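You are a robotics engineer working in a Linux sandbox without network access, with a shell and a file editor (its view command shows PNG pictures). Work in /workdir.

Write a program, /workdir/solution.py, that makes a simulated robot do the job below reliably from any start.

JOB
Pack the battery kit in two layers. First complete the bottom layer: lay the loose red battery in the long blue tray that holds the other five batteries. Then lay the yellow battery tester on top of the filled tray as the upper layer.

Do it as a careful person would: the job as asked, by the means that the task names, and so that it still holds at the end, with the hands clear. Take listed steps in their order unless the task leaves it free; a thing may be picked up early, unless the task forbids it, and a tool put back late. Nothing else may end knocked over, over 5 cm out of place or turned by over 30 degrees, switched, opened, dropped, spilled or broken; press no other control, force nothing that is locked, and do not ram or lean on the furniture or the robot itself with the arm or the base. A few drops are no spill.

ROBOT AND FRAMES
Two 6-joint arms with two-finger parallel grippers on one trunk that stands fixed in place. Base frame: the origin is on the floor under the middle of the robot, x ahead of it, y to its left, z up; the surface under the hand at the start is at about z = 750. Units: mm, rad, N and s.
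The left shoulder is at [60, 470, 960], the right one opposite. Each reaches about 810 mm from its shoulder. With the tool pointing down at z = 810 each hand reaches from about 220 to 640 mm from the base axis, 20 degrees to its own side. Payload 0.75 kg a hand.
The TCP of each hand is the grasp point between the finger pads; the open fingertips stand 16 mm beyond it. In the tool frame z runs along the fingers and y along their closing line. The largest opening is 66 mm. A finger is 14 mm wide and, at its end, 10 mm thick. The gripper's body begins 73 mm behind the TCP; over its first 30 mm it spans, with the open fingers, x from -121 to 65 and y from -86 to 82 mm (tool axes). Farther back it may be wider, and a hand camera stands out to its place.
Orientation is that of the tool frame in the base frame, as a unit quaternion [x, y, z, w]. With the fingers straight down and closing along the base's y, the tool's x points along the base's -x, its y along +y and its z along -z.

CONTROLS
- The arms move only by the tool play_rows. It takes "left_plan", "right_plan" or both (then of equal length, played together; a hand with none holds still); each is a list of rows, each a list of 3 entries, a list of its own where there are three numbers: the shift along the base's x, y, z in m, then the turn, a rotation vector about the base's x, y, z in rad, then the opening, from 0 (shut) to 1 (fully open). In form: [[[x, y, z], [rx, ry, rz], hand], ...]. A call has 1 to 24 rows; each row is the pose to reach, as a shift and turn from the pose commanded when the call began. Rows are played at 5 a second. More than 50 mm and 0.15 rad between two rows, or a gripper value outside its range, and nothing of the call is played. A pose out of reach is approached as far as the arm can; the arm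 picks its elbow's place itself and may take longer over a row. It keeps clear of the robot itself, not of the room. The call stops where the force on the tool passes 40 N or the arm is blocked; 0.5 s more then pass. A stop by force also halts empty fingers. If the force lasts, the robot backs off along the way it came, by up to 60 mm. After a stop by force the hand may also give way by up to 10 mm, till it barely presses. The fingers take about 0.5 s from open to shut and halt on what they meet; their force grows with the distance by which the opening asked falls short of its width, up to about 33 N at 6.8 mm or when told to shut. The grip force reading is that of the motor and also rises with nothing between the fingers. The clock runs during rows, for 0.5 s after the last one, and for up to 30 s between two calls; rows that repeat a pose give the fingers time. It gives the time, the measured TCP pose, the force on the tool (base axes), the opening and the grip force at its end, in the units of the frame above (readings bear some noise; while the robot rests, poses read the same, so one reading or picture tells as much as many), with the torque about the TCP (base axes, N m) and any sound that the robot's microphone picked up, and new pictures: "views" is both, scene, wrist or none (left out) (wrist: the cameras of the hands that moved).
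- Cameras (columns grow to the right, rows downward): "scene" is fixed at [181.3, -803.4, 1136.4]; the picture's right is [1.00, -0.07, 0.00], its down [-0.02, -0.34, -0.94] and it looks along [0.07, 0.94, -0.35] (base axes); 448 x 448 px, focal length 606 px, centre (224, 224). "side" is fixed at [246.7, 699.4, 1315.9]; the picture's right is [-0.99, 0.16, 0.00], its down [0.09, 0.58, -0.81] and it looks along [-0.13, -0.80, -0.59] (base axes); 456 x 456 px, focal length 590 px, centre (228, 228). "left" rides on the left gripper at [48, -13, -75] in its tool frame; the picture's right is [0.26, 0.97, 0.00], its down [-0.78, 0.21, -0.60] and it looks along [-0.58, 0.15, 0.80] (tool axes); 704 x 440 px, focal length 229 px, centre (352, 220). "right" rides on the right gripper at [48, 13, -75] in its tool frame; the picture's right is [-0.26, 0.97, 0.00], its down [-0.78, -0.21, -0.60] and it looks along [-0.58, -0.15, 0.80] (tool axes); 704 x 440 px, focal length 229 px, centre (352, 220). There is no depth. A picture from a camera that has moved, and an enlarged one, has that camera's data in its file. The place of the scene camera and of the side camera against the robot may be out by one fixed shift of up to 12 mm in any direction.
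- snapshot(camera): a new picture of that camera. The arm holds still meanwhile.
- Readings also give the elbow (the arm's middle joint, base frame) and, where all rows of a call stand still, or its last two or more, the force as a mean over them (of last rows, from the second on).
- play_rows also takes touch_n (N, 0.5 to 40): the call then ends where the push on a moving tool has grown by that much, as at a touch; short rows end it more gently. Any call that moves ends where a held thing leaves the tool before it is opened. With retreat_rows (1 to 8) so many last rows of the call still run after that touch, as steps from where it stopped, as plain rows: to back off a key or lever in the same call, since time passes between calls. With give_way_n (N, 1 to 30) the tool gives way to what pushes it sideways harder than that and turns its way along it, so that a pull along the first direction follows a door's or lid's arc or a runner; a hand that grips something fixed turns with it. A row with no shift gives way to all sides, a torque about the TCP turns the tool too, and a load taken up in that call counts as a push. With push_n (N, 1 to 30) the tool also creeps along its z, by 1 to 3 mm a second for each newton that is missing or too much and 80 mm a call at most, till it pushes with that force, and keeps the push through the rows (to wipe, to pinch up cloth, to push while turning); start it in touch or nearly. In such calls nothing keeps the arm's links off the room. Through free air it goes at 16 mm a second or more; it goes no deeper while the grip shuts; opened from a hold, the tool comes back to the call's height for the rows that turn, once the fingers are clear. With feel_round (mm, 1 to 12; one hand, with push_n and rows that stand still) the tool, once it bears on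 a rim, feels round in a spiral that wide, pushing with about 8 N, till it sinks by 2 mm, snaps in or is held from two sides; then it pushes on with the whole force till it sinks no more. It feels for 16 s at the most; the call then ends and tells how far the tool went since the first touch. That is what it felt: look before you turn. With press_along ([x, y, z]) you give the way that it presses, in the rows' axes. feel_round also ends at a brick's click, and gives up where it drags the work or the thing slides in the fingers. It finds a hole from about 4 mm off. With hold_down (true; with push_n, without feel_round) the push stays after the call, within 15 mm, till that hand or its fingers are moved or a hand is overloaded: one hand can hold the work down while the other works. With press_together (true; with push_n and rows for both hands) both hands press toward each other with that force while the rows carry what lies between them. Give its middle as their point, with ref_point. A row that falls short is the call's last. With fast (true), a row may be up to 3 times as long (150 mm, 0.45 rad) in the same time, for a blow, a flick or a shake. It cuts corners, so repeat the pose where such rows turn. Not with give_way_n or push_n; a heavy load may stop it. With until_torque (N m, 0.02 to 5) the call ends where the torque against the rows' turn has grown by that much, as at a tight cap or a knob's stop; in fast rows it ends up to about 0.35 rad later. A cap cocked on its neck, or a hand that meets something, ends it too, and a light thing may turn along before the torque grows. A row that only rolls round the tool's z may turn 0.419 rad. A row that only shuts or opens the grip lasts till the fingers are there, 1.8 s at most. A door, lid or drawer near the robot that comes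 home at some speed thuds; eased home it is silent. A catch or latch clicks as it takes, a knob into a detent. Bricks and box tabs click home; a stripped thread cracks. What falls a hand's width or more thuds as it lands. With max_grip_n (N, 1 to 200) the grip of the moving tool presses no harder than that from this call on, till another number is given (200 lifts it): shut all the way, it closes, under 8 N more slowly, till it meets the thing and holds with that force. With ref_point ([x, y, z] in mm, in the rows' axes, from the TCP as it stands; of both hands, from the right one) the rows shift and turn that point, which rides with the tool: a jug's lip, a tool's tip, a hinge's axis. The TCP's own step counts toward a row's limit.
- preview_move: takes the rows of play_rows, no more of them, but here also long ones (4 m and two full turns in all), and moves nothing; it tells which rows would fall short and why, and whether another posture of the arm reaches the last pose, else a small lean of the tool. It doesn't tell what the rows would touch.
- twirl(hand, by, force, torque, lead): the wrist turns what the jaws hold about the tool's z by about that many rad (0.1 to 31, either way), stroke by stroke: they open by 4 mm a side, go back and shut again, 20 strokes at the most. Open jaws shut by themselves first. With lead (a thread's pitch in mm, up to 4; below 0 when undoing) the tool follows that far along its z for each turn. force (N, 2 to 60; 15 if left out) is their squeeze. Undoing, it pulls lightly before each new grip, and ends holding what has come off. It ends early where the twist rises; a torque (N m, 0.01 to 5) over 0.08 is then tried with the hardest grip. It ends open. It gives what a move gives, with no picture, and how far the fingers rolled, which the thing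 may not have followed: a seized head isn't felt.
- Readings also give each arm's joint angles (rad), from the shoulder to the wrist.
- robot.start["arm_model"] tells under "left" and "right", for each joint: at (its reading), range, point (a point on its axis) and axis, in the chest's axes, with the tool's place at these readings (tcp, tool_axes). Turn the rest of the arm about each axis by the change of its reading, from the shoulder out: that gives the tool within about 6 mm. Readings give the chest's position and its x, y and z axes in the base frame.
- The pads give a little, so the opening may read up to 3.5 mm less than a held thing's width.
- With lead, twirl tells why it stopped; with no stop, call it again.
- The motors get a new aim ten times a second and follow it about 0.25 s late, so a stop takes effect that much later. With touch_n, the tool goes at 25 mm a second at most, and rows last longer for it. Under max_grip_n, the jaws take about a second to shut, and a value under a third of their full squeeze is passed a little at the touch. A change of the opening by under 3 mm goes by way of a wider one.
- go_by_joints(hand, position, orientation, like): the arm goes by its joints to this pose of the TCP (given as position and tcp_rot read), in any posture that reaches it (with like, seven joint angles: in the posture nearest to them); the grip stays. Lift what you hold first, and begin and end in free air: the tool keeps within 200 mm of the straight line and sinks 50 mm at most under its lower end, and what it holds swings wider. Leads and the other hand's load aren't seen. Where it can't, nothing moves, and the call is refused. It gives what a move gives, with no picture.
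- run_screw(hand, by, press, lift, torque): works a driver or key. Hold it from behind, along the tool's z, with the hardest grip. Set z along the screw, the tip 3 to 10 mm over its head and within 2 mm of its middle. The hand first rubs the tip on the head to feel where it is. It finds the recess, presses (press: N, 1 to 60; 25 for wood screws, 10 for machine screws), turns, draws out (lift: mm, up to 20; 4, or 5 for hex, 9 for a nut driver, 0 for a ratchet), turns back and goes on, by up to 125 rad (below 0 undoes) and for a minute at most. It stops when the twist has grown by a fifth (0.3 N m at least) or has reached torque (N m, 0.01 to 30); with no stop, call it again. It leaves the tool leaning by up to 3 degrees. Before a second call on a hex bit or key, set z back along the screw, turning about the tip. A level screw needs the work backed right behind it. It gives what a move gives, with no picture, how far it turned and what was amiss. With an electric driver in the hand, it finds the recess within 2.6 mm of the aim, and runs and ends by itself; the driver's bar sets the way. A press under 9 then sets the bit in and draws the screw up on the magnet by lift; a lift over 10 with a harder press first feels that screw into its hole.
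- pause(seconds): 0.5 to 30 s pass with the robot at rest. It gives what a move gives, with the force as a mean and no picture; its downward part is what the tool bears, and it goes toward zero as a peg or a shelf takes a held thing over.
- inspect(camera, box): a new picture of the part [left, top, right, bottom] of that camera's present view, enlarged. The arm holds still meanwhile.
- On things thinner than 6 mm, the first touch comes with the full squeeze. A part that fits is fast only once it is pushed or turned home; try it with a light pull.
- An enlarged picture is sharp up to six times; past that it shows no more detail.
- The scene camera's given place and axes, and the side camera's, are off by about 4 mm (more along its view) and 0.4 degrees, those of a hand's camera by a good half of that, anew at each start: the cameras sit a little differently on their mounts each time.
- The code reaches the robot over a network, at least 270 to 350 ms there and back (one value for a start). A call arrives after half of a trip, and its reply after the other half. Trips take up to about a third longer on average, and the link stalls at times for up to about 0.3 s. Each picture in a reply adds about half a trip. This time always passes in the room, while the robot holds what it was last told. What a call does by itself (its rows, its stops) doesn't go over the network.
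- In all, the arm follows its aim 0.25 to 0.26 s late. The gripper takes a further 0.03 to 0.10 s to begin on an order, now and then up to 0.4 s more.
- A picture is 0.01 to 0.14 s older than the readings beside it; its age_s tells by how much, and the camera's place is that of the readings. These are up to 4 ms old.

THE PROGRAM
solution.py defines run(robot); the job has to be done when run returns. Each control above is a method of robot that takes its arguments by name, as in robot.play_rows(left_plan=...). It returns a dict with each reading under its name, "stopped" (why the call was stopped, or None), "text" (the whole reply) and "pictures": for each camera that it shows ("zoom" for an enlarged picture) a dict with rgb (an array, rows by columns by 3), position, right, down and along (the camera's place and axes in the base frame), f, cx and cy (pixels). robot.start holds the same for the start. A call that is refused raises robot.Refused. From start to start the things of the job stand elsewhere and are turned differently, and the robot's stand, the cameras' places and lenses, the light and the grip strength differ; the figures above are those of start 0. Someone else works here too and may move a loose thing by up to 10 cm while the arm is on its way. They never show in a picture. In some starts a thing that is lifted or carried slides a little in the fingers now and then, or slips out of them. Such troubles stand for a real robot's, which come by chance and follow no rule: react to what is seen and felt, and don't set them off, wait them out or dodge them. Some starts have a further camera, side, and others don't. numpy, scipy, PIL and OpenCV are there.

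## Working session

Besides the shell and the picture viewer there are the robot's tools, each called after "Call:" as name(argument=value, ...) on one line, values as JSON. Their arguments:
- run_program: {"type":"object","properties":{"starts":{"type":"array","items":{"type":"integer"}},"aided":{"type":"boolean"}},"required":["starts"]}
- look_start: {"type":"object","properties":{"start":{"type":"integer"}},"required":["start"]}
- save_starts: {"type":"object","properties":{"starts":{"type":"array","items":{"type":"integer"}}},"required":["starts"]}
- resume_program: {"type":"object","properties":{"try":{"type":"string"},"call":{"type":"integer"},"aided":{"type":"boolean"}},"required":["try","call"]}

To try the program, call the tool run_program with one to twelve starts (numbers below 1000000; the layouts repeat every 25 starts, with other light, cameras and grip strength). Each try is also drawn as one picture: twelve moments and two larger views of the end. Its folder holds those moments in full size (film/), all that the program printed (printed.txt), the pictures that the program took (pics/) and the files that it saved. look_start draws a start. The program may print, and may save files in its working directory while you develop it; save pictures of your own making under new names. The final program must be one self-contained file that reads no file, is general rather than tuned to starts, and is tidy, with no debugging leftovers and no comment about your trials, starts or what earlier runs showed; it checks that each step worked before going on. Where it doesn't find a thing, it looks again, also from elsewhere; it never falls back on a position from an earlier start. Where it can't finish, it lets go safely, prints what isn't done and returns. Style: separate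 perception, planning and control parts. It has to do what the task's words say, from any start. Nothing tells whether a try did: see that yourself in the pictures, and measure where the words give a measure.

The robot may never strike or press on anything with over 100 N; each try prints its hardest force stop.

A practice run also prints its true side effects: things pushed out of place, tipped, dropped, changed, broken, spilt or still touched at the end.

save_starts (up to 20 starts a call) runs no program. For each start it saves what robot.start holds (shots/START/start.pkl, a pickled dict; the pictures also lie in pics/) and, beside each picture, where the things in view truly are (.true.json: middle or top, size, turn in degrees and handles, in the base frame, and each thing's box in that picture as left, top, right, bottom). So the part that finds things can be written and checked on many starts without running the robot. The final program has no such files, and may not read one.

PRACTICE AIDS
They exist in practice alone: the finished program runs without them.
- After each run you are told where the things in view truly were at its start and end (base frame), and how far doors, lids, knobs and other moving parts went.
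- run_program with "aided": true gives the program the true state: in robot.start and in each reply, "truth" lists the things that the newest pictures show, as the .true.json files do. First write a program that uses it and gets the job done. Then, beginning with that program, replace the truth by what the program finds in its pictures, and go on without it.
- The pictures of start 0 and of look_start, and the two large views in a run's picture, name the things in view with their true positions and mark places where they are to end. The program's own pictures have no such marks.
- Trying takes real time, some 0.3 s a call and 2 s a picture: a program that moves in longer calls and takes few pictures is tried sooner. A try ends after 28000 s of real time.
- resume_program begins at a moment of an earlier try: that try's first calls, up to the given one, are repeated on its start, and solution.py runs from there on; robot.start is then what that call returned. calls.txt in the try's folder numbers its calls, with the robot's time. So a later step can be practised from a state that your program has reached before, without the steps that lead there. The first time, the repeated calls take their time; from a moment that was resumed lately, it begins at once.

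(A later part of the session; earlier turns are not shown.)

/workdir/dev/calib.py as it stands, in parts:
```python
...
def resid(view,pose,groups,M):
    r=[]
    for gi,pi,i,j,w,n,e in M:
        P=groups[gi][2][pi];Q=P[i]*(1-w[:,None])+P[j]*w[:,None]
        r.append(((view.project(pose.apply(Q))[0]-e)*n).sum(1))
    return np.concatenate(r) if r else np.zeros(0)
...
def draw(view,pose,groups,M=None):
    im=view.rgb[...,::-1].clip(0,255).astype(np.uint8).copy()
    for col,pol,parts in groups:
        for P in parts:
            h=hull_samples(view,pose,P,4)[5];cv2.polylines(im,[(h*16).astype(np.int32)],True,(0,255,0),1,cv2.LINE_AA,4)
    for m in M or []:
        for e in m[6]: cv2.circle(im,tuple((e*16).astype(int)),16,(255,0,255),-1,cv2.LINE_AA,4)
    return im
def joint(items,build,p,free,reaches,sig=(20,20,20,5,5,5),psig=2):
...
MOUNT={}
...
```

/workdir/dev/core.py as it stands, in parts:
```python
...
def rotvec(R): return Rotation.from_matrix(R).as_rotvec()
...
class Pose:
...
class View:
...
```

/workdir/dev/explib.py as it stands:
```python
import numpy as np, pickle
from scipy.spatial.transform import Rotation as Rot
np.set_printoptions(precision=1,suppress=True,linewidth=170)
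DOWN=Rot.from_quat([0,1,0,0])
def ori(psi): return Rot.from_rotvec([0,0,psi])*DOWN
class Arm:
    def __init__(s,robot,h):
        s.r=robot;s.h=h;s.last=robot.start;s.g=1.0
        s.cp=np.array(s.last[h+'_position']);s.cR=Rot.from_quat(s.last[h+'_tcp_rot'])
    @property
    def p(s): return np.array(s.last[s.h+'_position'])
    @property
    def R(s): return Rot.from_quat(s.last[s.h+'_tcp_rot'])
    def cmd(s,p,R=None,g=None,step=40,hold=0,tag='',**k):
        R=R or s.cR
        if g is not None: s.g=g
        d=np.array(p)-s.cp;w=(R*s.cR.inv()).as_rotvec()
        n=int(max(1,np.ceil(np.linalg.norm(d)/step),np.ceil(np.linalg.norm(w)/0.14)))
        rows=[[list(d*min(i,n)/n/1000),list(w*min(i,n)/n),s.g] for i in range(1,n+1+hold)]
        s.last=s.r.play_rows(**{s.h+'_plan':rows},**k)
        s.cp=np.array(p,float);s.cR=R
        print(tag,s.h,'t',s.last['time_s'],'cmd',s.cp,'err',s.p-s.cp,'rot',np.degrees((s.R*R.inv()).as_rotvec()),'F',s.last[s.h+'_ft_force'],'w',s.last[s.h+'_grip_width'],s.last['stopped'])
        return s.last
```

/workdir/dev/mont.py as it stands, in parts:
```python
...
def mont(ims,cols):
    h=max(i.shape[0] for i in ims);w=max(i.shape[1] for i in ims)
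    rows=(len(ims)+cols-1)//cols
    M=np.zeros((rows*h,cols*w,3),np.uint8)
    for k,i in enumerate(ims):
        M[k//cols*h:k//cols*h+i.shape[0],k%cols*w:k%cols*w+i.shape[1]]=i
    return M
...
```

Call:
run_program(starts=[3,9,12], aided=true)

```text
start 3: the program ran to its end; ended at 46 s after 44 calls; force stops 0; side effects: none; picture: runs/004_start3/film.png
truly, at the start (base frame, mm): rechargeable battery middle [222.0, -169.0, 757.0], turned -179.0 degrees; battery tray top [340.0, -103.0, 753.0], turned -104.0 degrees; battery tester middle [253.0, 118.0, 763.0], turned -117.0 degrees; battery tray middle [340.0, -103.0, 760.0], turned -104.0 degrees; red game controller right stick middle [521.0, -281.0, 801.0], turned to 0.0 degrees (shut -22.0, open 22.0); red game controller direction pad middle [519.0, -229.0, 794.0], slid to -0.0 (shut 0.0, open 2.0); red game controller home button middle [530.0, -255.0, 791.0], slid to -0.0 (shut 0.0, open 2.0); red game controller button 3 middle [530.0, -307.0, 791.0], slid to -0.0 (shut 0.0, open 2.0); red game controller middle [507.0, -255.0, 771.0], turned -90.0 degrees; red game controller button 4 middle [541.0, -296.0, 789.0], slid to -0.0 (shut 0.0, open 2.0); rechargeable battery middle [321.0, -174.0, 761.0], turned -80.0 degrees; red game controller button 2 middle [541.0, -318.0, 789.0], slid to -0.0 (shut 0.0, open 2.0); red game controller left stick middle [543.0, -203.0, 796.0], turned to 0.0 degrees (shut -22.0, open 22.0); usb stick middle [448.0, 180.0, 754.0], turned -74.0 degrees; red game controller button 1 middle [551.0, -307.0, 787.0], slid to -0.0 (shut 0.0, open 2.0); solid state drive middle [500.0, 35.0, 753.0], turned -104.0 degrees
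truly, at the end (base frame, mm): rechargeable battery middle [222.0, -169.0, 757.0], turned -179.0 degrees; battery tray top [340.0, -103.0, 753.0], turned -104.0 degrees; battery tester middle [253.0, 118.0, 763.0], turned -117.0 degrees; battery tray middle [340.0, -103.0, 760.0], turned -104.0 degrees; rechargeable battery middle [331.0, -113.0, 761.0], turned -98.0 degrees; rechargeable battery middle [349.0, -78.0, 761.0], turned -121.0 degrees; rechargeable battery middle [351.0, -43.0, 761.0], turned -100.0 degrees; rechargeable battery middle [321.0, -174.0, 761.0], turned -80.0 degrees; rechargeable battery middle [365.0, -28.0, 761.0], turned -102.0 degrees; marker pen middle [475.0, -90.0, 759.0], turned -102.0 degrees; solid state drive middle [500.0, 35.0, 753.0], turned -104.0 degrees; red game controller direction pad middle [519.0, -229.0, 794.0], slid to -0.0 (shut 0.0, open 2.0); clone button middle [560.0, -150.0, 811.0], slid to -0.0 (shut 0.0, open 2.0); red game controller left stick middle [543.0, -203.0, 796.0], turned to 0.0 degrees (shut -22.0, open 22.0); duplicator power switch middle [564.0, -49.0, 810.0], turned to -9.0 degrees (shut -9.0, open 9.0); usb stick middle [448.0, 180.0, 754.0], turned -74.0 degrees
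truly, parts that move: red game controller right stick turns from -22 (shut) to 22 (open) degrees: 0 at the start, 0 to 0 on the way, 0 at the end; red game controller direction pad slides from 0 (shut) to 2 (open) mm: -0 at the start, -0 to -0 on the way, -0 at the end; red game controller home button slides from 0 (shut) to 2 (open) mm: -0 at the start, -0 to -0 on the way, -0 at the end; red game controller button 3 slides from 0 (shut) to 2 (open) mm: -0 at the start, -0 to -0 on the way, -0 at the end; red game controller button 4 slides from 0 (shut) to 2 (open) mm: -0 at the start, -0 to -0 on the way, -0 at the end; red game controller button 2 slides from 0 (shut) to 2 (open) mm: -0 at the start, -0 to -0 on the way, -0 at the end; red game controller left stick turns from -22 (shut) to 22 (open) degrees: 0 at the start, 0 to 0 on the way, 0 at the end; red game controller button 1 slides from 0 (shut) to 2 (open) mm: -0 at the start, -0 to -0 on the way, -0 at the end
the robot's body; short by 54.0 mm and 0.297 rad; no clear posture reaches the last pose from here)"}
PREV near180 0 {'stopped': None, 'text': "right hand would fall short: row 1 (row 1: the arm would meet the robot's body; short by 34.0 mm and 0.0 rad; no clear posture reaches the last pose from here)", 'right hand would fall short': "row 1 (row 1: the arm would meet the robot's body; short by 34.0 mm and 0.0 rad; no clear posture reaches the last pose from here)"}
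PREV near180 1.57 {'stopped': None, 'text': "right hand would fall short: row 1 (row 1: the arm would meet the robot's body; short by 77.0 mm and 0.384 rad; no clear posture reaches the last pose from here)", 'right hand would fall short': "row 1 (row 1: the arm would meet the robot's body; short by 77.0 mm and 0.384 rad; no clear posture reaches the last pose from here)"}
 left t 7.1 cmd [330. 330. 900.] err [-1.4 -1.3  4. ] rot [-0.4  2.4  0.2] F [12.1, -7.6, -1.5] w 66.1 None
 left t 9.0 cmd [330. 330. 900.] err [-2.1 -0.7  3.5] rot [-0.5  2.5  0.2] F [11.4, -7.1, -2.1] w 66.1 None
 left t 11.6 cmd [330. 330. 900.] err [-1.9  0.1  3.4] rot [-0.4  2.4  0. ] F [12.8, -6.0, -2.4] w 32.8 None
 left t 14.1 cmd [330. 330. 900.] err [-2.2 -0.1  3.2] rot [-0.6  2.2  0.1] F [12.0, -7.2, -1.9] w 15.9 None
 right t 18.7 cmd [ 222. -169.  900.] err [ 1.5 -0.3  4.6] rot [-1.5 -0.5  0.1] F [3.1, 3.1, 5.5] w 66.0 None
 right t 21.3 cmd [ 222. -169.  840.] err [1.6 2.2 7.2] rot [-1.2 -0.7  0.1] F [1.6, 1.9, 7.2] w 66.0 None
 right t 23.0 cmd [ 222. -169.  800.] err [ 1.8  2.9 25.2] rot [-1.2 -0.7  0.1] F [2.6, 3.1, 6.5] w 66.0 None
 right t 25.9 cmd [ 222. -169.  800.] err [ 0.8  1.9 23.2] rot [-1.2 -0.6  0.1] F [2.2, 3.5, 5.3] w 16.1 None
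 right t 28.5 cmd [ 222. -169.  800.] err [ 0.5  1.2 22.2] rot [-1.3 -0.5  0.3] F [-3.3, -4.7, 3.4] w 39.1 None
 right t 30.9 cmd [ 222. -169.  776.] err [ 0.4  1.6 25. ] rot [-1.3 -0.5  0.3] F [0.5, 3.3, 6.2] w 39.1 None
 right t 32.9 cmd [ 222. -169.  774.] err [ 0.3  1.4 24.8] rot [-1.3 -0.5  0.3] F [2.1, 4.0, 6.5] w 39.1 None
 right t 35.6 cmd [ 222. -169.  774.] err [-0.3  1.1 23.9] rot [-1.  -0.4  0.1] F [2.3, 3.3, 5.8] w 0.0 None
18.6
 right t 37.8 cmd [ 222. -169.  830.] err [-3.6 -7.3 10.8] rot [-3.2  0.5 -0. ] F [-1.7, -1.4, -11.3] w 0.0 None
 right t 42.0 cmd [ 340. -103.  870.] err [-1.5 -1.2 20.4] rot [-0.4 -0.6  0.1] F [-10.8, -14.5, -1.9] w 0.0 None
 right t 45.1 cmd [ 340. -103.  810.] err [-0.7  0.2 24.3] rot [ 0.1 -0.8  0.2] F [3.1, 3.0, 5.2] w 0.0 None

start 9: the program ran to its end; ended at 58 s after 46 calls; force stops 1, the hardest at 47 N; side effects: cell red is still touched; cell red does not stay where it was left; picture: runs/004_start9/film.png
truly, at the start (base frame, mm): rechargeable battery middle [263.0, -306.0, 757.0], turned 144.0 degrees; battery tray top [377.0, -104.0, 753.0], turned 90.0 degrees; battery tester middle [359.0, 236.0, 763.0], turned 146.0 degrees; battery tray middle [377.0, -104.0, 760.0], turned 90.0 degrees; rechargeable battery middle [371.0, -183.0, 761.0], turned 92.0 degrees; rechargeable battery middle [381.0, -165.0, 761.0], turned 94.0 degrees; red game controller right stick middle [571.0, -281.0, 801.0], turned to 0.0 degrees (shut -22.0, open 22.0); red game controller direction pad middle [569.0, -229.0, 794.0], slid to -0.0 (shut 0.0, open 2.0); rechargeable battery middle [374.0, -131.0, 761.0], turned 73.0 degrees; rechargeable battery middle [378.0, -31.0, 761.0], turned 114.0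 degrees; red game controller middle [557.0, -255.0, 771.0], turned -90.0 degrees; red game controller button 2 middle [591.0, -318.0, 789.0], slid to -0.0 (shut 0.0, open 2.0); sponge middle [518.0, -425.0, 766.0]; red game controller left stick middle [593.0, -203.0, 796.0], turned to 0.0 degrees (shut -22.0, open 22.0); rechargeable battery middle [384.0, -92.0, 761.0], turned 96.0 degrees; clone button middle [610.0, -150.0, 811.0], slid to -0.0 (shut 0.0, open 2.0)
truly, at the end (base frame, mm): rechargeable battery middle [383.0, -110.0, 818.0], turned 89.0 degrees; battery tray top [377.0, -104.0, 753.0], turned 90.0 degrees; battery tester middle [359.0, 236.0, 763.0], turned 146.0 degrees; battery tray middle [377.0, -104.0, 760.0], turned 90.0 degrees; rechargeable battery middle [384.0, -92.0, 761.0], turned 96.0 degrees; rechargeable battery middle [374.0, -131.0, 761.0], turned 73.0 degrees; rechargeable battery middle [381.0, -165.0, 761.0], turned 94.0 degrees; rechargeable battery middle [371.0, -183.0, 761.0], turned 92.0 degrees; rechargeable battery middle [378.0, -31.0, 761.0], turned 114.0 degrees; battery tester button middle [383.0, 271.0, 778.0], slid to -0.0 (shut 0.0, open 2.0); marker pen middle [525.0, -90.0, 759.0], turned -102.0 degrees; red game controller direction pad middle [569.0, -229.0, 794.0], slid to -0.0 (shut 0.0, open 2.0); clone button middle [610.0, -150.0, 811.0], slid to -0.0 (shut 0.0, open 2.0); solid state drive middle [550.0, 35.0, 753.0], turned -104.0 degrees; duplicator power switch middle [614.0, -49.0, 810.0], turned to -9.0 degrees (shut -9.0, open 9.0); red game controller middle [557.0, -255.0, 771.0], turned -90.0 degrees
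truly, parts that move: red game controller right stick turns from -22 (shut) to 22 (open) degrees: 0 at the start, 0 to 0 on the way, 0 at the end; red game controller direction pad slides from 0 (shut) to 2 (open) mm: -0 at the start, -0 to -0 on the way, -0 at the end; red game controller button 2 slides from 0 (shut) to 2 (open) mm: -0 at the start, -0 to -0 on the way, -0 at the end; red game controller left stick turns from -22 (shut) to 22 (open) degrees: 0 at the start, 0 to 0 on the way, 0 at the end; clone button slides from 0 (shut) to 2 (open) mm: -0 at the start, -0 to -0 on the way, -0 at the end; battery tester button slides from 0 (shut) to 2 (open) mm: -0 at the start, -0 to -0 on the way, -0 at the end; duplicator power switch turns from -9 (shut) to 9 (open) degrees: -9 at the start, -9 to -9 on the way, -9 at the end
8 None
 right t 15.6 cmd [ 263. -306.  840.] err [1.4 0.1 7.9] rot [ 0.8  0.  -0.4] F [2.2, 0.8, 7.1] w 65.8 None
 right t 18.0 cmd [ 263. -306.  800.] err [1.9 0.6 7.8] rot [ 0.8  0.  -0.3] F [1.5, 0.7, 6.9] w 65.8 None
 right t 20.6 cmd [ 263. -306.  800.] err [1.4 0.5 7.1] rot [ 0.9 -0.  -0.3] F [2.7, 1.1, 3.9] w 16.2 None
 right t 23.5 cmd [ 263. -306.  800.] err [1.4 0.5 6.9] rot [ 0.9 -0.2 -0.3] F [3.7, 2.7, 1.4] w 39.3 None
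 right t 25.9 cmd [ 263. -306.  776.] err [ 0.6 -0.4  6.7] rot [ 0.8 -0.1 -0.3] F [2.8, 2.0, 8.3] w 39.3 None
 right t 27.8 cmd [ 263. -306.  774.] err [-0.1 -1.1  5.7] rot [ 0.6  0.2 -0.3] F [-2.2, -0.5, 6.3] w 39.3 None
 right t 29.3 cmd [ 263. -306.  772.] err [-0.1 -0.9  6.3] rot [ 0.6  0.2 -0.3] F [-0.2, -0.3, 7.1] w 39.3 None
 right t 30.7 cmd [ 263. -306.  770.] err [ 0.1 -0.9  5.9] rot [ 0.6  0.2 -0.3] F [-0.2, -1.8, 6.7] w 39.3 None
 right t 32.6 cmd [ 263. -306.  768.] err [ 0.  -1.   6.3] rot [ 0.6  0.2 -0.3] F [-0.7, -0.7, 6.7] w 39.3 None
 right t 34.1 cmd [ 263. -306.  766.] err [ 0.  -0.8  6.5] rot [ 0.6  0.2 -0.3] F [-1.0, -0.7, 8.0] w 39.3 None
 right t 35.5 cmd [ 263. -306.  764.] err [ 0.1 -0.9  6. ] rot [ 0.6  0.2 -0.3] F [0.0, -1.6, 6.8] w 39.3 None
 right t 37.5 cmd [ 263. -306.  762.] err [ 0.1 -0.8  6.3] rot [ 0.6  0.2 -0.3] F [0.1, -0.9, 6.5] w 39.3 None
 right t 38.9 cmd [ 263. -306.  760.] err [ 0.2 -0.7  6.2] rot [ 0.6  0.2 -0.3] F [-1.2, -0.6, 9.8] w 39.4 None
 right t 40.4 cmd [ 263. -306.  758.] err [ 0.3 -0.8  8. ] rot [ 0.7  0.1 -0.3] F [-4.1, -2.8, 19.8] w 38.9 None
 right t 42.3 cmd [ 263. -306.  756.] err [ 0.5 -0.8  9.9] rot [ 0.6  0.1 -0.3] F [-5.0, -3.4, 25.5] w 38.8 None
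 right t 43.7 cmd [ 263. -306.  754.] err [ 0.7 -0.9 11.8] rot [ 0.8  0.  -0.4] F [-6.8, -5.9, 35.0] w 38.6 None
 right t 45.0 cmd [ 263. -306.  752.] err [ 0.5 -0.8 14. ] rot [ 0.7 -0.  -0.5] F [-4.2, -1.1, 4.0] w 38.6 stopped in row 2 (right hand): the force on the tool passed its limit at 47 N (the readings are from after the stop); the commanded pose is now the measured one
 right t 48.2 cmd [ 263. -306.  752.] err [ 0.9 -0.9 14.1] rot [ 0.7 -0.1 -0.5] F [2.3, 0.5, 2.4] w 12.8 None
30.5
 right t 50.4 cmd [ 263. -306.  830.] err [-3.6 -3.6  6.8] rot [ 0.1  0.8 -0.4] F [-1.0, -0.2, -12.0] w 12.8 None
 right t 54.0 cmd [ 377. -104.  870.] err [ 0.8 -3.6 13.8] rot [-0.5 -0.7 -0.5] F [-11.8, -15.3, -1.4] w 12.8 None
 right t 57.1 cmd [ 377. -104.  810.] err [ 2.9 -1.  17.1] rot [-0.1 -0.9 -0.5] F [2.8, 3.2, 4.8] w 12.8 None

start 12: the program ran to its end; ended at 58 s after 46 calls; force stops 1, the hardest at 40 N; side effects: none; picture: runs/004_start12/film.png
truly, at the start (base frame, mm): rechargeable battery middle [349.0, -342.0, 757.0], turned -28.0 degrees; battery tray top [312.0, -106.0, 753.0], turned -85.0 degrees; battery tester middle [328.0, 139.0, 763.0], turned 147.0 degrees; battery tray middle [312.0, -106.0, 760.0], turned -85.0 degrees; rechargeable battery middle [317.0, -179.0, 761.0], turned -61.0 degrees; rechargeable battery middle [306.0, -119.0, 761.0], turned -79.0 degrees; red game controller right stick middle [621.0, -281.0, 801.0], turned to 0.0 degrees (shut -22.0, open 22.0); rechargeable battery middle [311.0, -27.0, 761.0], turned -83.0 degrees; rechargeable battery middle [302.0, -46.0, 761.0], turned -81.0 degrees; sponge middle [568.0, -425.0, 766.0]; red game controller direction pad middle [619.0, -229.0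, 794.0], slid to -0.0 (shut 0.0, open 2.0); rechargeable battery middle [313.0, -79.0, 761.0], turned -102.0 degrees; red game controller middle [607.0, -255.0, 771.0], turned -90.0 degrees; red game controller left stick middle [643.0, -203.0, 796.0], turned to 0.0 degrees (shut -22.0, open 22.0); battery tester button middle [351.0, 174.0, 778.0], slid to -0.0 (shut 0.0, open 2.0); clone button middle [660.0, -150.0, 811.0], slid to -0.0 (shut 0.0, open 2.0)
truly, at the end (base frame, mm): rechargeable battery middle [355.0, -348.0, 757.0], turned -31.0 degrees; battery tray top [312.0, -106.0, 753.0], turned -85.0 degrees; battery tester middle [328.0, 139.0, 763.0], turned 147.0 degrees; battery tray middle [312.0, -106.0, 760.0], turned -85.0 degrees; rechargeable battery middle [306.0, -119.0, 761.0], turned -79.0 degrees; rechargeable battery middle [313.0, -79.0, 761.0], turned -102.0 degrees; rechargeable battery middle [302.0, -46.0, 761.0], turned -81.0 degrees; rechargeable battery middle [317.0, -179.0, 761.0], turned -61.0 degrees; rechargeable battery middle [311.0, -27.0, 761.0], turned -83.0 degrees; battery tester button middle [351.0, 174.0, 778.0], slid to -0.0 (shut 0.0, open 2.0); marker pen middle [575.0, -90.0, 759.0], turned -102.0 degrees; usb stick middle [548.0, 180.0, 754.0], turned -74.0 degrees; solid state drive middle [600.0, 35.0, 753.0], turned -104.0 degrees; red game controller middle [607.0, -255.0, 771.0], turned -90.0 degrees; red game controller left stick middle [643.0, -203.0, 796.0], turned to 0.0 degrees (shut -22.0, open 22.0); clone button middle [660.0, -150.0, 811.0], slid to -0.0 (shut 0.0, open 2.0)
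truly, parts that move: red game controller right stick turns from -22 (shut) to 22 (open) degrees: 0 at the start, 0 to 0 on the way, 0 at the end; red game controller direction pad slides from 0 (shut) to 2 (open) mm: -0 at the start, -0 to -0 on the way, -0 at the end; red game controller left stick turns from -22 (shut) to 22 (open) degrees: 0 at the start, 0 to 0 on the way, 0 at the end; battery tester button slides from 0 (shut) to 2 (open) mm: -0 at the start, -0 to -0 on the way, -0 at the end; clone button slides from 0 (shut) to 2 (open) mm: -0 at the start, -0 to -0 on the way, -0 at the end
 7.2, -2.4] w 66.1 None
 right t 15.9 cmd [ 349. -342.  840.] err [2.6 1.2 5.7] rot [ 0.7 -0.1 -0.2] F [2.3, 1.4, 6.9] w 66.1 None
 right t 18.3 cmd [ 349. -342.  800.] err [1.7 0.9 5.5] rot [ 0.8 -0.2 -0.2] F [2.7, 1.9, 7.0] w 66.1 None
 right t 21.0 cmd [ 349. -342.  800.] err [1.  0.9 4.9] rot [ 0.7 -0.1 -0.2] F [1.7, 0.3, 5.2] w 16.4 None
 right t 24.0 cmd [ 349. -342.  800.] err [0.9 0.9 4.6] rot [ 0.7 -0.1 -0.2] F [6.5, 2.2, -0.5] w 39.4 None
 right t 26.4 cmd [ 349. -342.  776.] err [0.1 0.7 5.8] rot [ 0.7 -0.1 -0.2] F [3.7, 0.7, 6.5] w 39.4 None
 right t 28.3 cmd [ 349. -342.  774.] err [-0.8  0.1  5.4] rot [ 0.6  0.1 -0.2] F [-1.4, 0.7, 6.5] w 39.4 None
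 right t 29.7 cmd [ 349. -342.  772.] err [-0.6  0.1  5.4] rot [ 0.6  0.1 -0.2] F [-0.8, 1.0, 5.4] w 39.4 None
 right t 31.2 cmd [ 349. -342.  770.] err [-0.4 -0.2  5.9] rot [ 0.6  0.1 -0.2] F [-1.9, 0.0, 6.9] w 39.4 None
 right t 33.1 cmd [ 349. -342.  768.] err [-0.4  0.   6.2] rot [ 0.6  0.1 -0.2] F [-1.4, 0.5, 5.5] w 39.4 None
 right t 34.5 cmd [ 349. -342.  766.] err [-0.6 -0.1  5.7] rot [ 0.6  0.1 -0.2] F [-0.3, 0.7, 5.9] w 39.4 None
 right t 35.9 cmd [ 349. -342.  764.] err [-0.9 -0.1  5.3] rot [ 0.7  0.3 -0.2] F [-2.6, -0.6, 5.9] w 39.4 None
 right t 37.8 cmd [ 349. -342.  762.] err [-0.8  0.1  5.5] rot [ 0.7  0.3 -0.2] F [-2.9, 0.0, 6.6] w 39.4 None
 right t 39.2 cmd [ 349. -342.  760.] err [0.1 0.1 6.5] rot [ 0.8  0.1 -0.2] F [-0.1, 0.8, 10.2] w 39.2 None
 right t 40.8 cmd [ 349. -342.  758.] err [0.3 0.  8.4] rot [ 0.9  0.  -0.2] F [-2.9, 1.3, 14.7] w 39.2 None
 right t 42.6 cmd [ 349. -342.  756.] err [ 0.4  0.  10.3] rot [ 0.9  0.  -0.3] F [-6.7, -3.6, 21.9] w 38.7 None
 right t 44.1 cmd [ 349. -342.  754.] err [ 0.6 -0.1 12.1] rot [ 0.9 -0.1 -0.5] F [-7.9, -4.7, 28.0] w 38.4 None
 right t 45.5 cmd [ 349. -342.  752.] err [ 1.  -0.2 14. ] rot [ 1.  -0.3 -0.6] F [-9.1, -3.3, 33.3] w 37.9 None
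 right t 47.6 cmd [ 349. -342.  752.] err [ 6.2 -3.1 14.2] rot [ 0.9 -1.3 -0.7] F [0.1, 0.7, 1.7] w 17.6 stopped in row 1 (right hand): the force on the tool passed its limit at 40 N (the readings are from after the stop); the commanded pose is now the measured one
0.1
 right t 49.7 cmd [ 349. -342.  830.] err [ 1.1 -5.   5.8] rot [ 0.4  0.1 -0.5] F [-1.9, -0.4, -11.3] w 0.3 None
 right t 53.4 cmd [ 312. -106.  870.] err [ 9.  -6.8 12.9] rot [-1.6 -1.7 -0.5] F [-9.7, -15.1, -0.9] w 0.3 None
 right t 56.5 cmd [ 312. -106.  810.] err [11.  -1.6 17.7] rot [-1.2 -2.  -0.6] F [1.9, 2.4, 5.8] w 0.3 None
```

```bash
cd /workdir; grep -E "PREV|REF" runs/004_start3/printed.txt | sed -e "s/, 'right hand would fall short.*//" -e "s/, 'left hand would fall short.*//" | cut -c1-260; python3 - <<'E'
import pickle
log=pickle.load(open('runs/004_start3/log.pkl','rb'))
print(log[5][3]['text'])
E
```

```text
PREV reach585 {'stopped': None, 'text': 'every row is in reach', 'every row is in reach': ''}
PREV reach595 {'stopped': None, 'text': 'every row is in reach', 'every row is in reach': ''}
PREV reach600 {'stopped': None, 'text': 'every row is in reach', 'every row is in reach': ''}
PREV reach604 {'stopped': None, 'text': 'every row is in reach', 'every row is in reach': ''}
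PREV reach610 {'stopped': None, 'text': 'every row is in reach', 'every row is in reach': ''}
PREV near240 0 {'stopped': None, 'text': 'every row is in reach', 'every row is in reach': ''}
PREV near240 1.57 {'stopped': None, 'text': 'every row is in reach', 'every row is in reach': ''}
PREV near220 0 {'stopped': None, 'text': 'every row is in reach', 'every row is in reach': ''}
PREV near220 1.57 {'stopped': None, 'text': "right hand would fall short: row 1 (row 1: the arm would meet the robot's body; short by 31.0 mm and 0.175 rad; no clear posture reaches the last pose from here)"
PREV near200 0 {'stopped': None, 'text': "right hand would fall short: row 1 (row 1: the arm would meet the robot's body; short by 8.0 mm and 0.0 rad; no clear posture reaches the last pose from here; it does with the tool turned by [-0.192, 0.192, 0.0] rad ab
PREV near200 1.57 {'stopped': None, 'text': "right hand would fall short: row 1 (row 1: the arm would meet the robot's body; short by 54.0 mm and 0.297 rad; no clear posture reaches the last pose from here)"
PREV near180 0 {'stopped': None, 'text': "right hand would fall short: row 1 (row 1: the arm would meet the robot's body; short by 34.0 mm and 0.0 rad; no clear posture reaches the last pose from here)"
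PREV near180 1.57 {'stopped': None, 'text': "right hand would fall short: row 1 (row 1: the arm would meet the robot's body; short by 77.0 mm and 0.384 rad; no clear posture reaches the last pose from here)"
time_s: 23.0
left_position: [327.4, 330.3, 903.2]
left_tcp_rot: [0.563, 0.826, -0.015, -0.012]
left_ft_force: [7.5, -4.3, -3.2]
left_ft_torque: [0.15, 0.19, 0.0]
left_grip_width: 15.9
left_gripper_force: 0.1
left_joint angles: [0.463, -0.023, 0.0, 2.15, 0.031, 1.044, -0.75]
left_elbow: [106.1, 445.5, 1260.4]
right_position: [223.8, -166.1, 825.2]
right_tcp_rot: [0.7, 0.714, -0.003, 0.012]
right_ft_force: [2.6, 3.1, 6.5]
right_ft_torque: [-0.3, 0.2, -0.06]
right_grip_width: 66.0
right_gripper_force: 0.1
right_joint angles: [1.089, 0.255, 0.0, 2.093, -0.028, 0.805, 2.656]
right_elbow: [123.0, -353.1, 1234.4]
right hand out of reach, approached as far as the arm can: row 1 (row 1: the arm would meet the robot's body; short by 18.0 mm and 0.0 rad)
right joints allow a turn about the tool's z of: [0.349, -5.585]
chest position: [0.1, 0.1, 960.1]
chest axes: [[1.0, 0.0, 0.0], [0.0, 1.0, 0.0], [0.0, 0.0, 1.0]]
```

View /workdir/runs/004_start3/film.png

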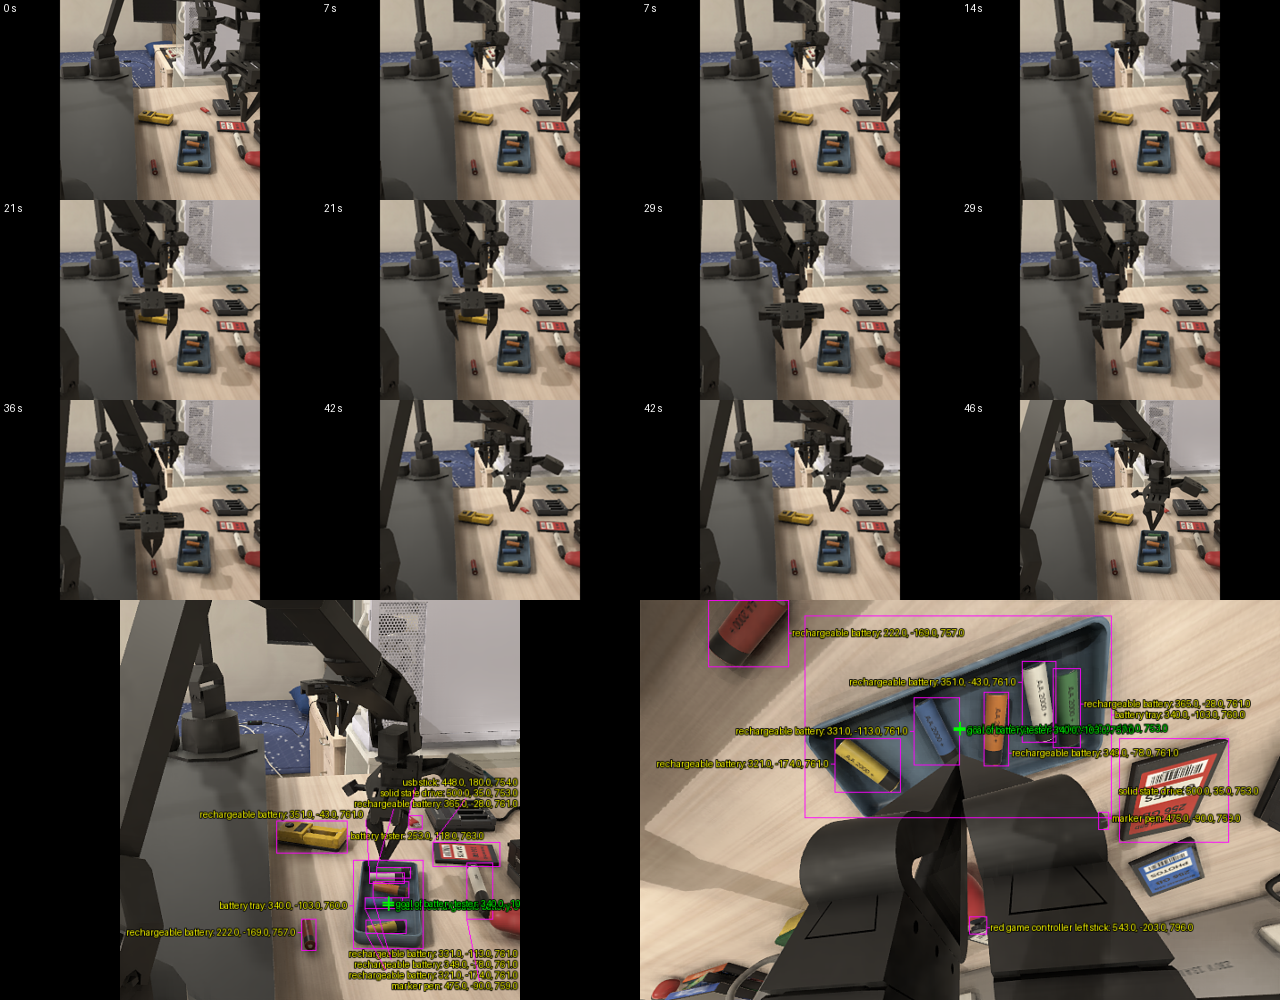

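```bash
cd /workdir/dev; cat > calib3.py <<'E'
from calib2 import *
def finger2(p,w,s):
    P=np.array([(p['n0'],0,p['z']),(p['f0'],0,p['z']),(p['o0'],p['t0'],p['z']),(p['f0'],p['t0'],p['z']),(p['n1'],0,-25),(p['f1'],0,-25),(p['o1'],p['t1'],-25),(p['f1'],p['t1'],-25)],float)
    P[:,1]=s*(P[:,1]+w/2+p['gap']);return P
FP=dict(z=17,n0=7,f0=-3,o0=7,t0=1.,n1=16,f1=-6,o1=16,t1=19,gap=0)
items=[]
for s in range(20):
    st=pickle.load(open(f'../shots/{s}/start.pkl','rb'))
    for h in('left','right'):
        v=View(st['pictures'][h]);v.pose=MOUNT[h]
        items.append(dict(view=v,pose=Pose(),w=66.,zmin=-12,sig=(1.6,1.6,1.6,.1,.1,.1),name=(s,h),wt=.5))
logs={s:pickle.load(open(f'../runs/004_start{s}/log.pkl','rb')) for s in(3,9,12)}
for s,log in logs.items():
    for tag,h,r,last in log:
        if tag in('fing','batf'):
            v=View(r['pictures']['zoom']);v.pose=MOUNT[h];items.append(dict(view=v,pose=Pose(),w=last[h+'_grip_width'],zmin=-12,sig=(4,4,4,.1,.1,.1),name=(s,h,last[h+'_grip_width'])))
b=lambda p,it:[('dark',1,[finger2(p,it['w'],s)]) for s in(-1,1)]
p,poses,Ms=joint(items,b,FP,[k for k in FP if k not in('n1','t1','gap')],[14,10,8,6,6,6,6,4,4,3,3],psig=10)
print({k:round(float(v),2) for k,v in p.items()})
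T=np.array([np.r_[T.t,np.degrees(rotvec(T.R))] for T in poses]);print(T[:40:2].mean(0),T[1:40:2].mean(0),T[:40].std(0))
for it,Tt,t,M in zip(items,poses,T,Ms):
    if it['name'][0] in logs: print(it['name'],t,round(float(np.median(abs(resid(it['view'],Tt,b(p,it),M)))),2))
pickle.dump({it['name']:Tt.t for it,Tt in zip(items,poses)},open('mounts.pkl','wb'))
ims=[draw(it['view'],T,b(p,it),M) for it,T,M in zip(items,poses,Ms)]
held=[View(r['pictures']['zoom']).rgb[...,::-1].astype(np.uint8) for tag,h,r,last in logs[9] if tag in('touch','held','tray') and 'zoom' in r['pictures']]
cv2.imwrite('../pics/a.png',mont([ims[-4],ims[-5]]+held[:4],3))
E
time python3 calib3.py
cd ..; cp dev/explib.py solution.py; cat >> solution.py <<'E'
def run(robot):
    R=Arm(robot,'right');L=Arm(robot,'left')
    L.cmd([330,330,950])
    def ok(A,ps,Rr,g):
        try: r=robot.preview_move(**{A.h+'_plan':[[list((np.array(p)-A.cp)/1000),list((Rr*A.cR.inv()).as_rotvec()),g] for p in ps]})
        except robot.Refused as e: print(e);return False
        return 'every row' in r['text']
    for psi in(0,1.57,.8,2.6):
      for g in(1,.55):
        R.cmd([330,-170,900],ori(psi),g=g,hold=3)
        out=[]
        for z in(765,780,800,820,840,860):
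            lo,hi=120,312
            for k in range(6):
                m=(lo+hi)/2
                if ok(R,[[330,-170,z],[m,-170,z]],ori(psi),g): hi=m
                else: lo=m
            out.append((z,hi))
        print('MAP',psi,g,out)
E
```

```text
{'z': 16.62, 'n0': 7.93, 'f0': -2.32, 'o0': 7.98, 't0': 1.41, 'n1': 16.0, 'f1': -6.18, 'o1': 16.71, 't1': 19.0, 'gap': 0.0}
[-0.01 -0.69  0.28 -0.    0.    0.  ] [-0.26  0.49  0.04  0.    0.   -0.01] [1.77 1.55 1.32 0.01 0.   0.02]
(3, 'left') [ 0.32 -1.53 -1.11  0.01  0.   -0.03] 0.4
(3, 'right') [-1.02  1.35  0.98  0.   -0.   -0.01] 0.28
(9, 'left') [-0.78  0.23 -1.2   0.01  0.   -0.02] 0.24
(9, 'right') [-1.92 -0.5   1.27  0.02 -0.   -0.04] 0.38
(12, 'left') [ 0.3  -2.13  2.83 -0.01  0.    0.03] 0.23
(12, 'right') [ 0.84  1.33 -0.27  0.01  0.01 -0.01] 0.18
(3, 'left', 66.1) [ 0.53 -1.42 -1.67  0.08  0.   -0.1 ] 0.1
(3, 'left', 32.8) [ 0.77 -1.52 -2.14  0.02 -0.06 -0.05] 0.16
(3, 'left', 15.9) [-1.42 -4.16 -0.37 -0.03 -0.03  0.01] 0.09
(3, 'right', 66.0) [-0.49  2.1  -0.78 -0.    0.01  0.  ] 0.1
(3, 'right', 16.1) [18.6  12.6   4.82  0.    0.    0.  ] 1.34
(3, 'right', 39.1) [ 0.2   0.07  0.06 -0.02  0.03  0.01] 0.07
(9, 'left', 65.9) [-0.67  0.17 -1.34 -0.11 -0.02 -0.16] 0.19
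(9, 'left', 33.2) [-1.05  0.35 -0.39 -0.01 -0.05 -0.  ] 0.14
(9, 'left', 16.3) [-1.21  0.31 -0.07 -0.02 -0.07  0.  ] 0.16
(9, 'right', 65.8) [-2.17 -0.57  1.93  0.13 -0.01 -0.02] 0.18
(9, 'right', 16.2) [-1.11 -0.23 -0.17  0.1  -0.01 -0.05] 0.15
(9, 'right', 39.3) [-2.51 -0.92  3.03  0.13  0.05 -0.17] 0.1
(12, 'left', 66.2) [13.    3.58  5.66  0.    0.   -0.01] 112.48
(12, 'left', 32.9) [ 6.21  0.24  2.54  0.    0.   -0.  ] 45.71
(12, 'left', 17.0) [-1.16 -0.41 -0.42  0.   -0.    0.  ] 0.01
(12, 'right', 66.1) [ 1.01  1.16 -0.56 -0.01  0.08 -0.14] 0.15
(12, 'right', 16.4) [-4.09 -6.56 -3.1   0.   -0.   -0.  ] 2.9
(12, 'right', 39.4) [  7.61   5.41 -12.93   0.03  -0.01  -0.01] 13.61
real	0m31.651s
user	0m36.426s
sys	0m1.616s
```

Call:
run_program(starts=[3], aided=true)

```text
start 3: the program ran to its end; ended at 123 s after 297 calls; force stops 0; side effects: none; picture: runs/005_start3/film.png
truly, at the start (base frame, mm): rechargeable battery middle [222.0, -169.0, 757.0], turned -179.0 degrees; battery tray top [340.0, -103.0, 753.0], turned -104.0 degrees; battery tester middle [253.0, 118.0, 763.0], turned -117.0 degrees; battery tray middle [340.0, -103.0, 760.0], turned -104.0 degrees; red game controller right stick middle [521.0, -281.0, 801.0], turned to 0.0 degrees (shut -22.0, open 22.0); red game controller direction pad middle [519.0, -229.0, 794.0], slid to -0.0 (shut 0.0, open 2.0); red game controller home button middle [530.0, -255.0, 791.0], slid to -0.0 (shut 0.0, open 2.0); red game controller button 3 middle [530.0, -307.0, 791.0], slid to -0.0 (shut 0.0, open 2.0); red game controller middle [507.0, -255.0, 771.0], turned -90.0 degrees; red game controller button 4 middle [541.0, -296.0, 789.0], slid to -0.0 (shut 0.0, open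 2.0); rechargeable battery middle [321.0, -174.0, 761.0], turned -80.0 degrees; red game controller button 2 middle [541.0, -318.0, 789.0], slid to -0.0 (shut 0.0, open 2.0); red game controller left stick middle [543.0, -203.0, 796.0], turned to 0.0 degrees (shut -22.0, open 22.0); usb stick middle [448.0, 180.0, 754.0], turned -74.0 degrees; red game controller button 1 middle [551.0, -307.0, 787.0], slid to -0.0 (shut 0.0, open 2.0); solid state drive middle [500.0, 35.0, 753.0], turned -104.0 degrees
truly, at the end (base frame, mm): rechargeable battery middle [222.0, -169.0, 757.0], turned -179.0 degrees; battery tray top [340.0, -103.0, 753.0], turned -104.0 degrees; battery tester middle [253.0, 118.0, 763.0], turned -117.0 degrees; battery tray middle [340.0, -103.0, 760.0], turned -104.0 degrees; rechargeable battery middle [321.0, -174.0, 761.0], turned -80.0 degrees; rechargeable battery middle [331.0, -113.0, 761.0], turned -98.0 degrees; rechargeable battery middle [349.0, -78.0, 761.0], turned -121.0 degrees; rechargeable battery middle [351.0, -43.0, 761.0], turned -100.0 degrees; rechargeable battery middle [365.0, -28.0, 761.0], turned -102.0 degrees; marker pen middle [475.0, -90.0, 759.0], turned -102.0 degrees; red game controller direction pad middle [519.0, -229.0, 794.0], slid to -0.0 (shut 0.0, open 2.0); red game controller left stick middle [543.0, -203.0, 796.0], turned to 0.0 degrees (shut -22.0, open 22.0); red game controller right stick middle [521.0, -281.0, 801.0], turned to 0.0 degrees (shut -22.0, open 22.0); red game controller home button middle [530.0, -255.0, 791.0], slid to -0.0 (shut 0.0, open 2.0); red game controller middle [507.0, -255.0, 771.0], turned -90.0 degrees; clone button middle [560.0, -150.0, 811.0], slid to -0.0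 (shut 0.0, open 2.0)
truly, parts that move: red game controller right stick turns from -22 (shut) to 22 (open) degrees: 0 at the start, 0 to 0 on the way, 0 at the end; red game controller direction pad slides from 0 (shut) to 2 (open) mm: -0 at the start, -0 to -0 on the way, -0 at the end; red game controller home button slides from 0 (shut) to 2 (open) mm: -0 at the start, -0 to -0 on the way, -0 at the end; red game controller button 3 slides from 0 (shut) to 2 (open) mm: -0 at the start, -0 to -0 on the way, -0 at the end; red game controller button 4 slides from 0 (shut) to 2 (open) mm: -0 at the start, -0 to -0 on the way, -0 at the end; red game controller button 2 slides from 0 (shut) to 2 (open) mm: -0 at the start, -0 to -0 on the way, -0 at the end; red game controller left stick turns from -22 (shut) to 22 (open) degrees: 0 at the start, 0 to 0 on the way, 0 at the end; red game controller button 1 slides from 0 (shut) to 2 (open) mm: -0 at the start, -0 to -0 on the way, -0 at the end
 left t 2.2 cmd [330. 330. 950.] err [ 0.9 -1.5  2.2] rot [0.  0.8 0. ] F [11.8, -7.6, 1.0] w 66.1 None
 right t 4.5 cmd [ 330. -170.  900.] err [-1.3 -2.4  4.8] rot [-0.2 -0.2  0.1] F [-7.5, -8.6, 2.0] w 66.0 None
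MAP 0 1 [(765, 204.0), (780, 204.0), (800, 189.0), (820, 183.0), (840, 183.0), (860, 123.0)]
 right t 18.8 cmd [ 330. -170.  900.] err [ 0.  -0.1  4.3] rot [ 0.2 -0.5  0.2] F [1.5, 2.4, 3.5] w 35.9 None
MAP 0 0.55 [(765, 204.0), (780, 204.0), (800, 189.0), (820, 183.0), (840, 183.0), (860, 123.0)]
 right t 35.2 cmd [ 330. -170.  900.] err [-1.5 -1.4  2. ] rot [ 0.3  1.  -0.4] F [-11.1, -12.2, -2.9] w 66.2 None
MAP 1.57 1 [(765, 234.0), (780, 234.0), (800, 234.0), (820, 219.0), (840, 219.0), (860, 123.0)]
 right t 49.9 cmd [ 330. -170.  900.] err [-0.5 -0.6  2.8] rot [0.3 1.1 0.2] F [-9.4, -8.5, -0.6] w 35.5 None
MAP 1.57 0.55 [(765, 234.0), (780, 219.0), (800, 219.0), (820, 204.0), (840, 204.0), (860, 123.0)]
 right t 65.0 cmd [ 330. -170.  900.] err [0.8 0.4 0.5] rot [0.3 0.5 0.2] F [2.6, 4.5, 2.9] w 66.1 None
MAP 0.8 1 [(765, 237.0), (780, 237.0), (800, 225.0), (820, 210.0), (840, 210.0), (860, 123.0)]
 right t 79.3 cmd [ 330. -170.  900.] err [-0.2  0.1 -0.4] rot [0.3 0.6 0.2] F [-1.2, 1.2, 0.8] w 36.0 None
MAP 0.8 0.55 [(765, 225.0), (780, 225.0), (800, 216.0), (820, 201.0), (840, 201.0), (860, 123.0)]
 right t 95.8 cmd [ 330. -170.  900.] err [-0.5 -2.6  1.9] rot [-0.8  1.8 -0.3] F [-5.9, -9.0, 1.2] w 66.1 None
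MAP 2.6 1 [(765, 228.0), (780, 228.0), (800, 222.0), (820, 204.0), (840, 204.0), (860, 123.0)]
 right t 110.4 cmd [ 330. -170.  900.] err [-0.1 -1.   1.8] rot [-0.7  1.6 -0.1] F [-5.6, -6.8, -0.5] w 36.1 None
MAP 2.6 0.55 [(765, 222.0), (780, 222.0), (800, 213.0), (820, 195.0), (840, 195.0), (860, 123.0)]
```

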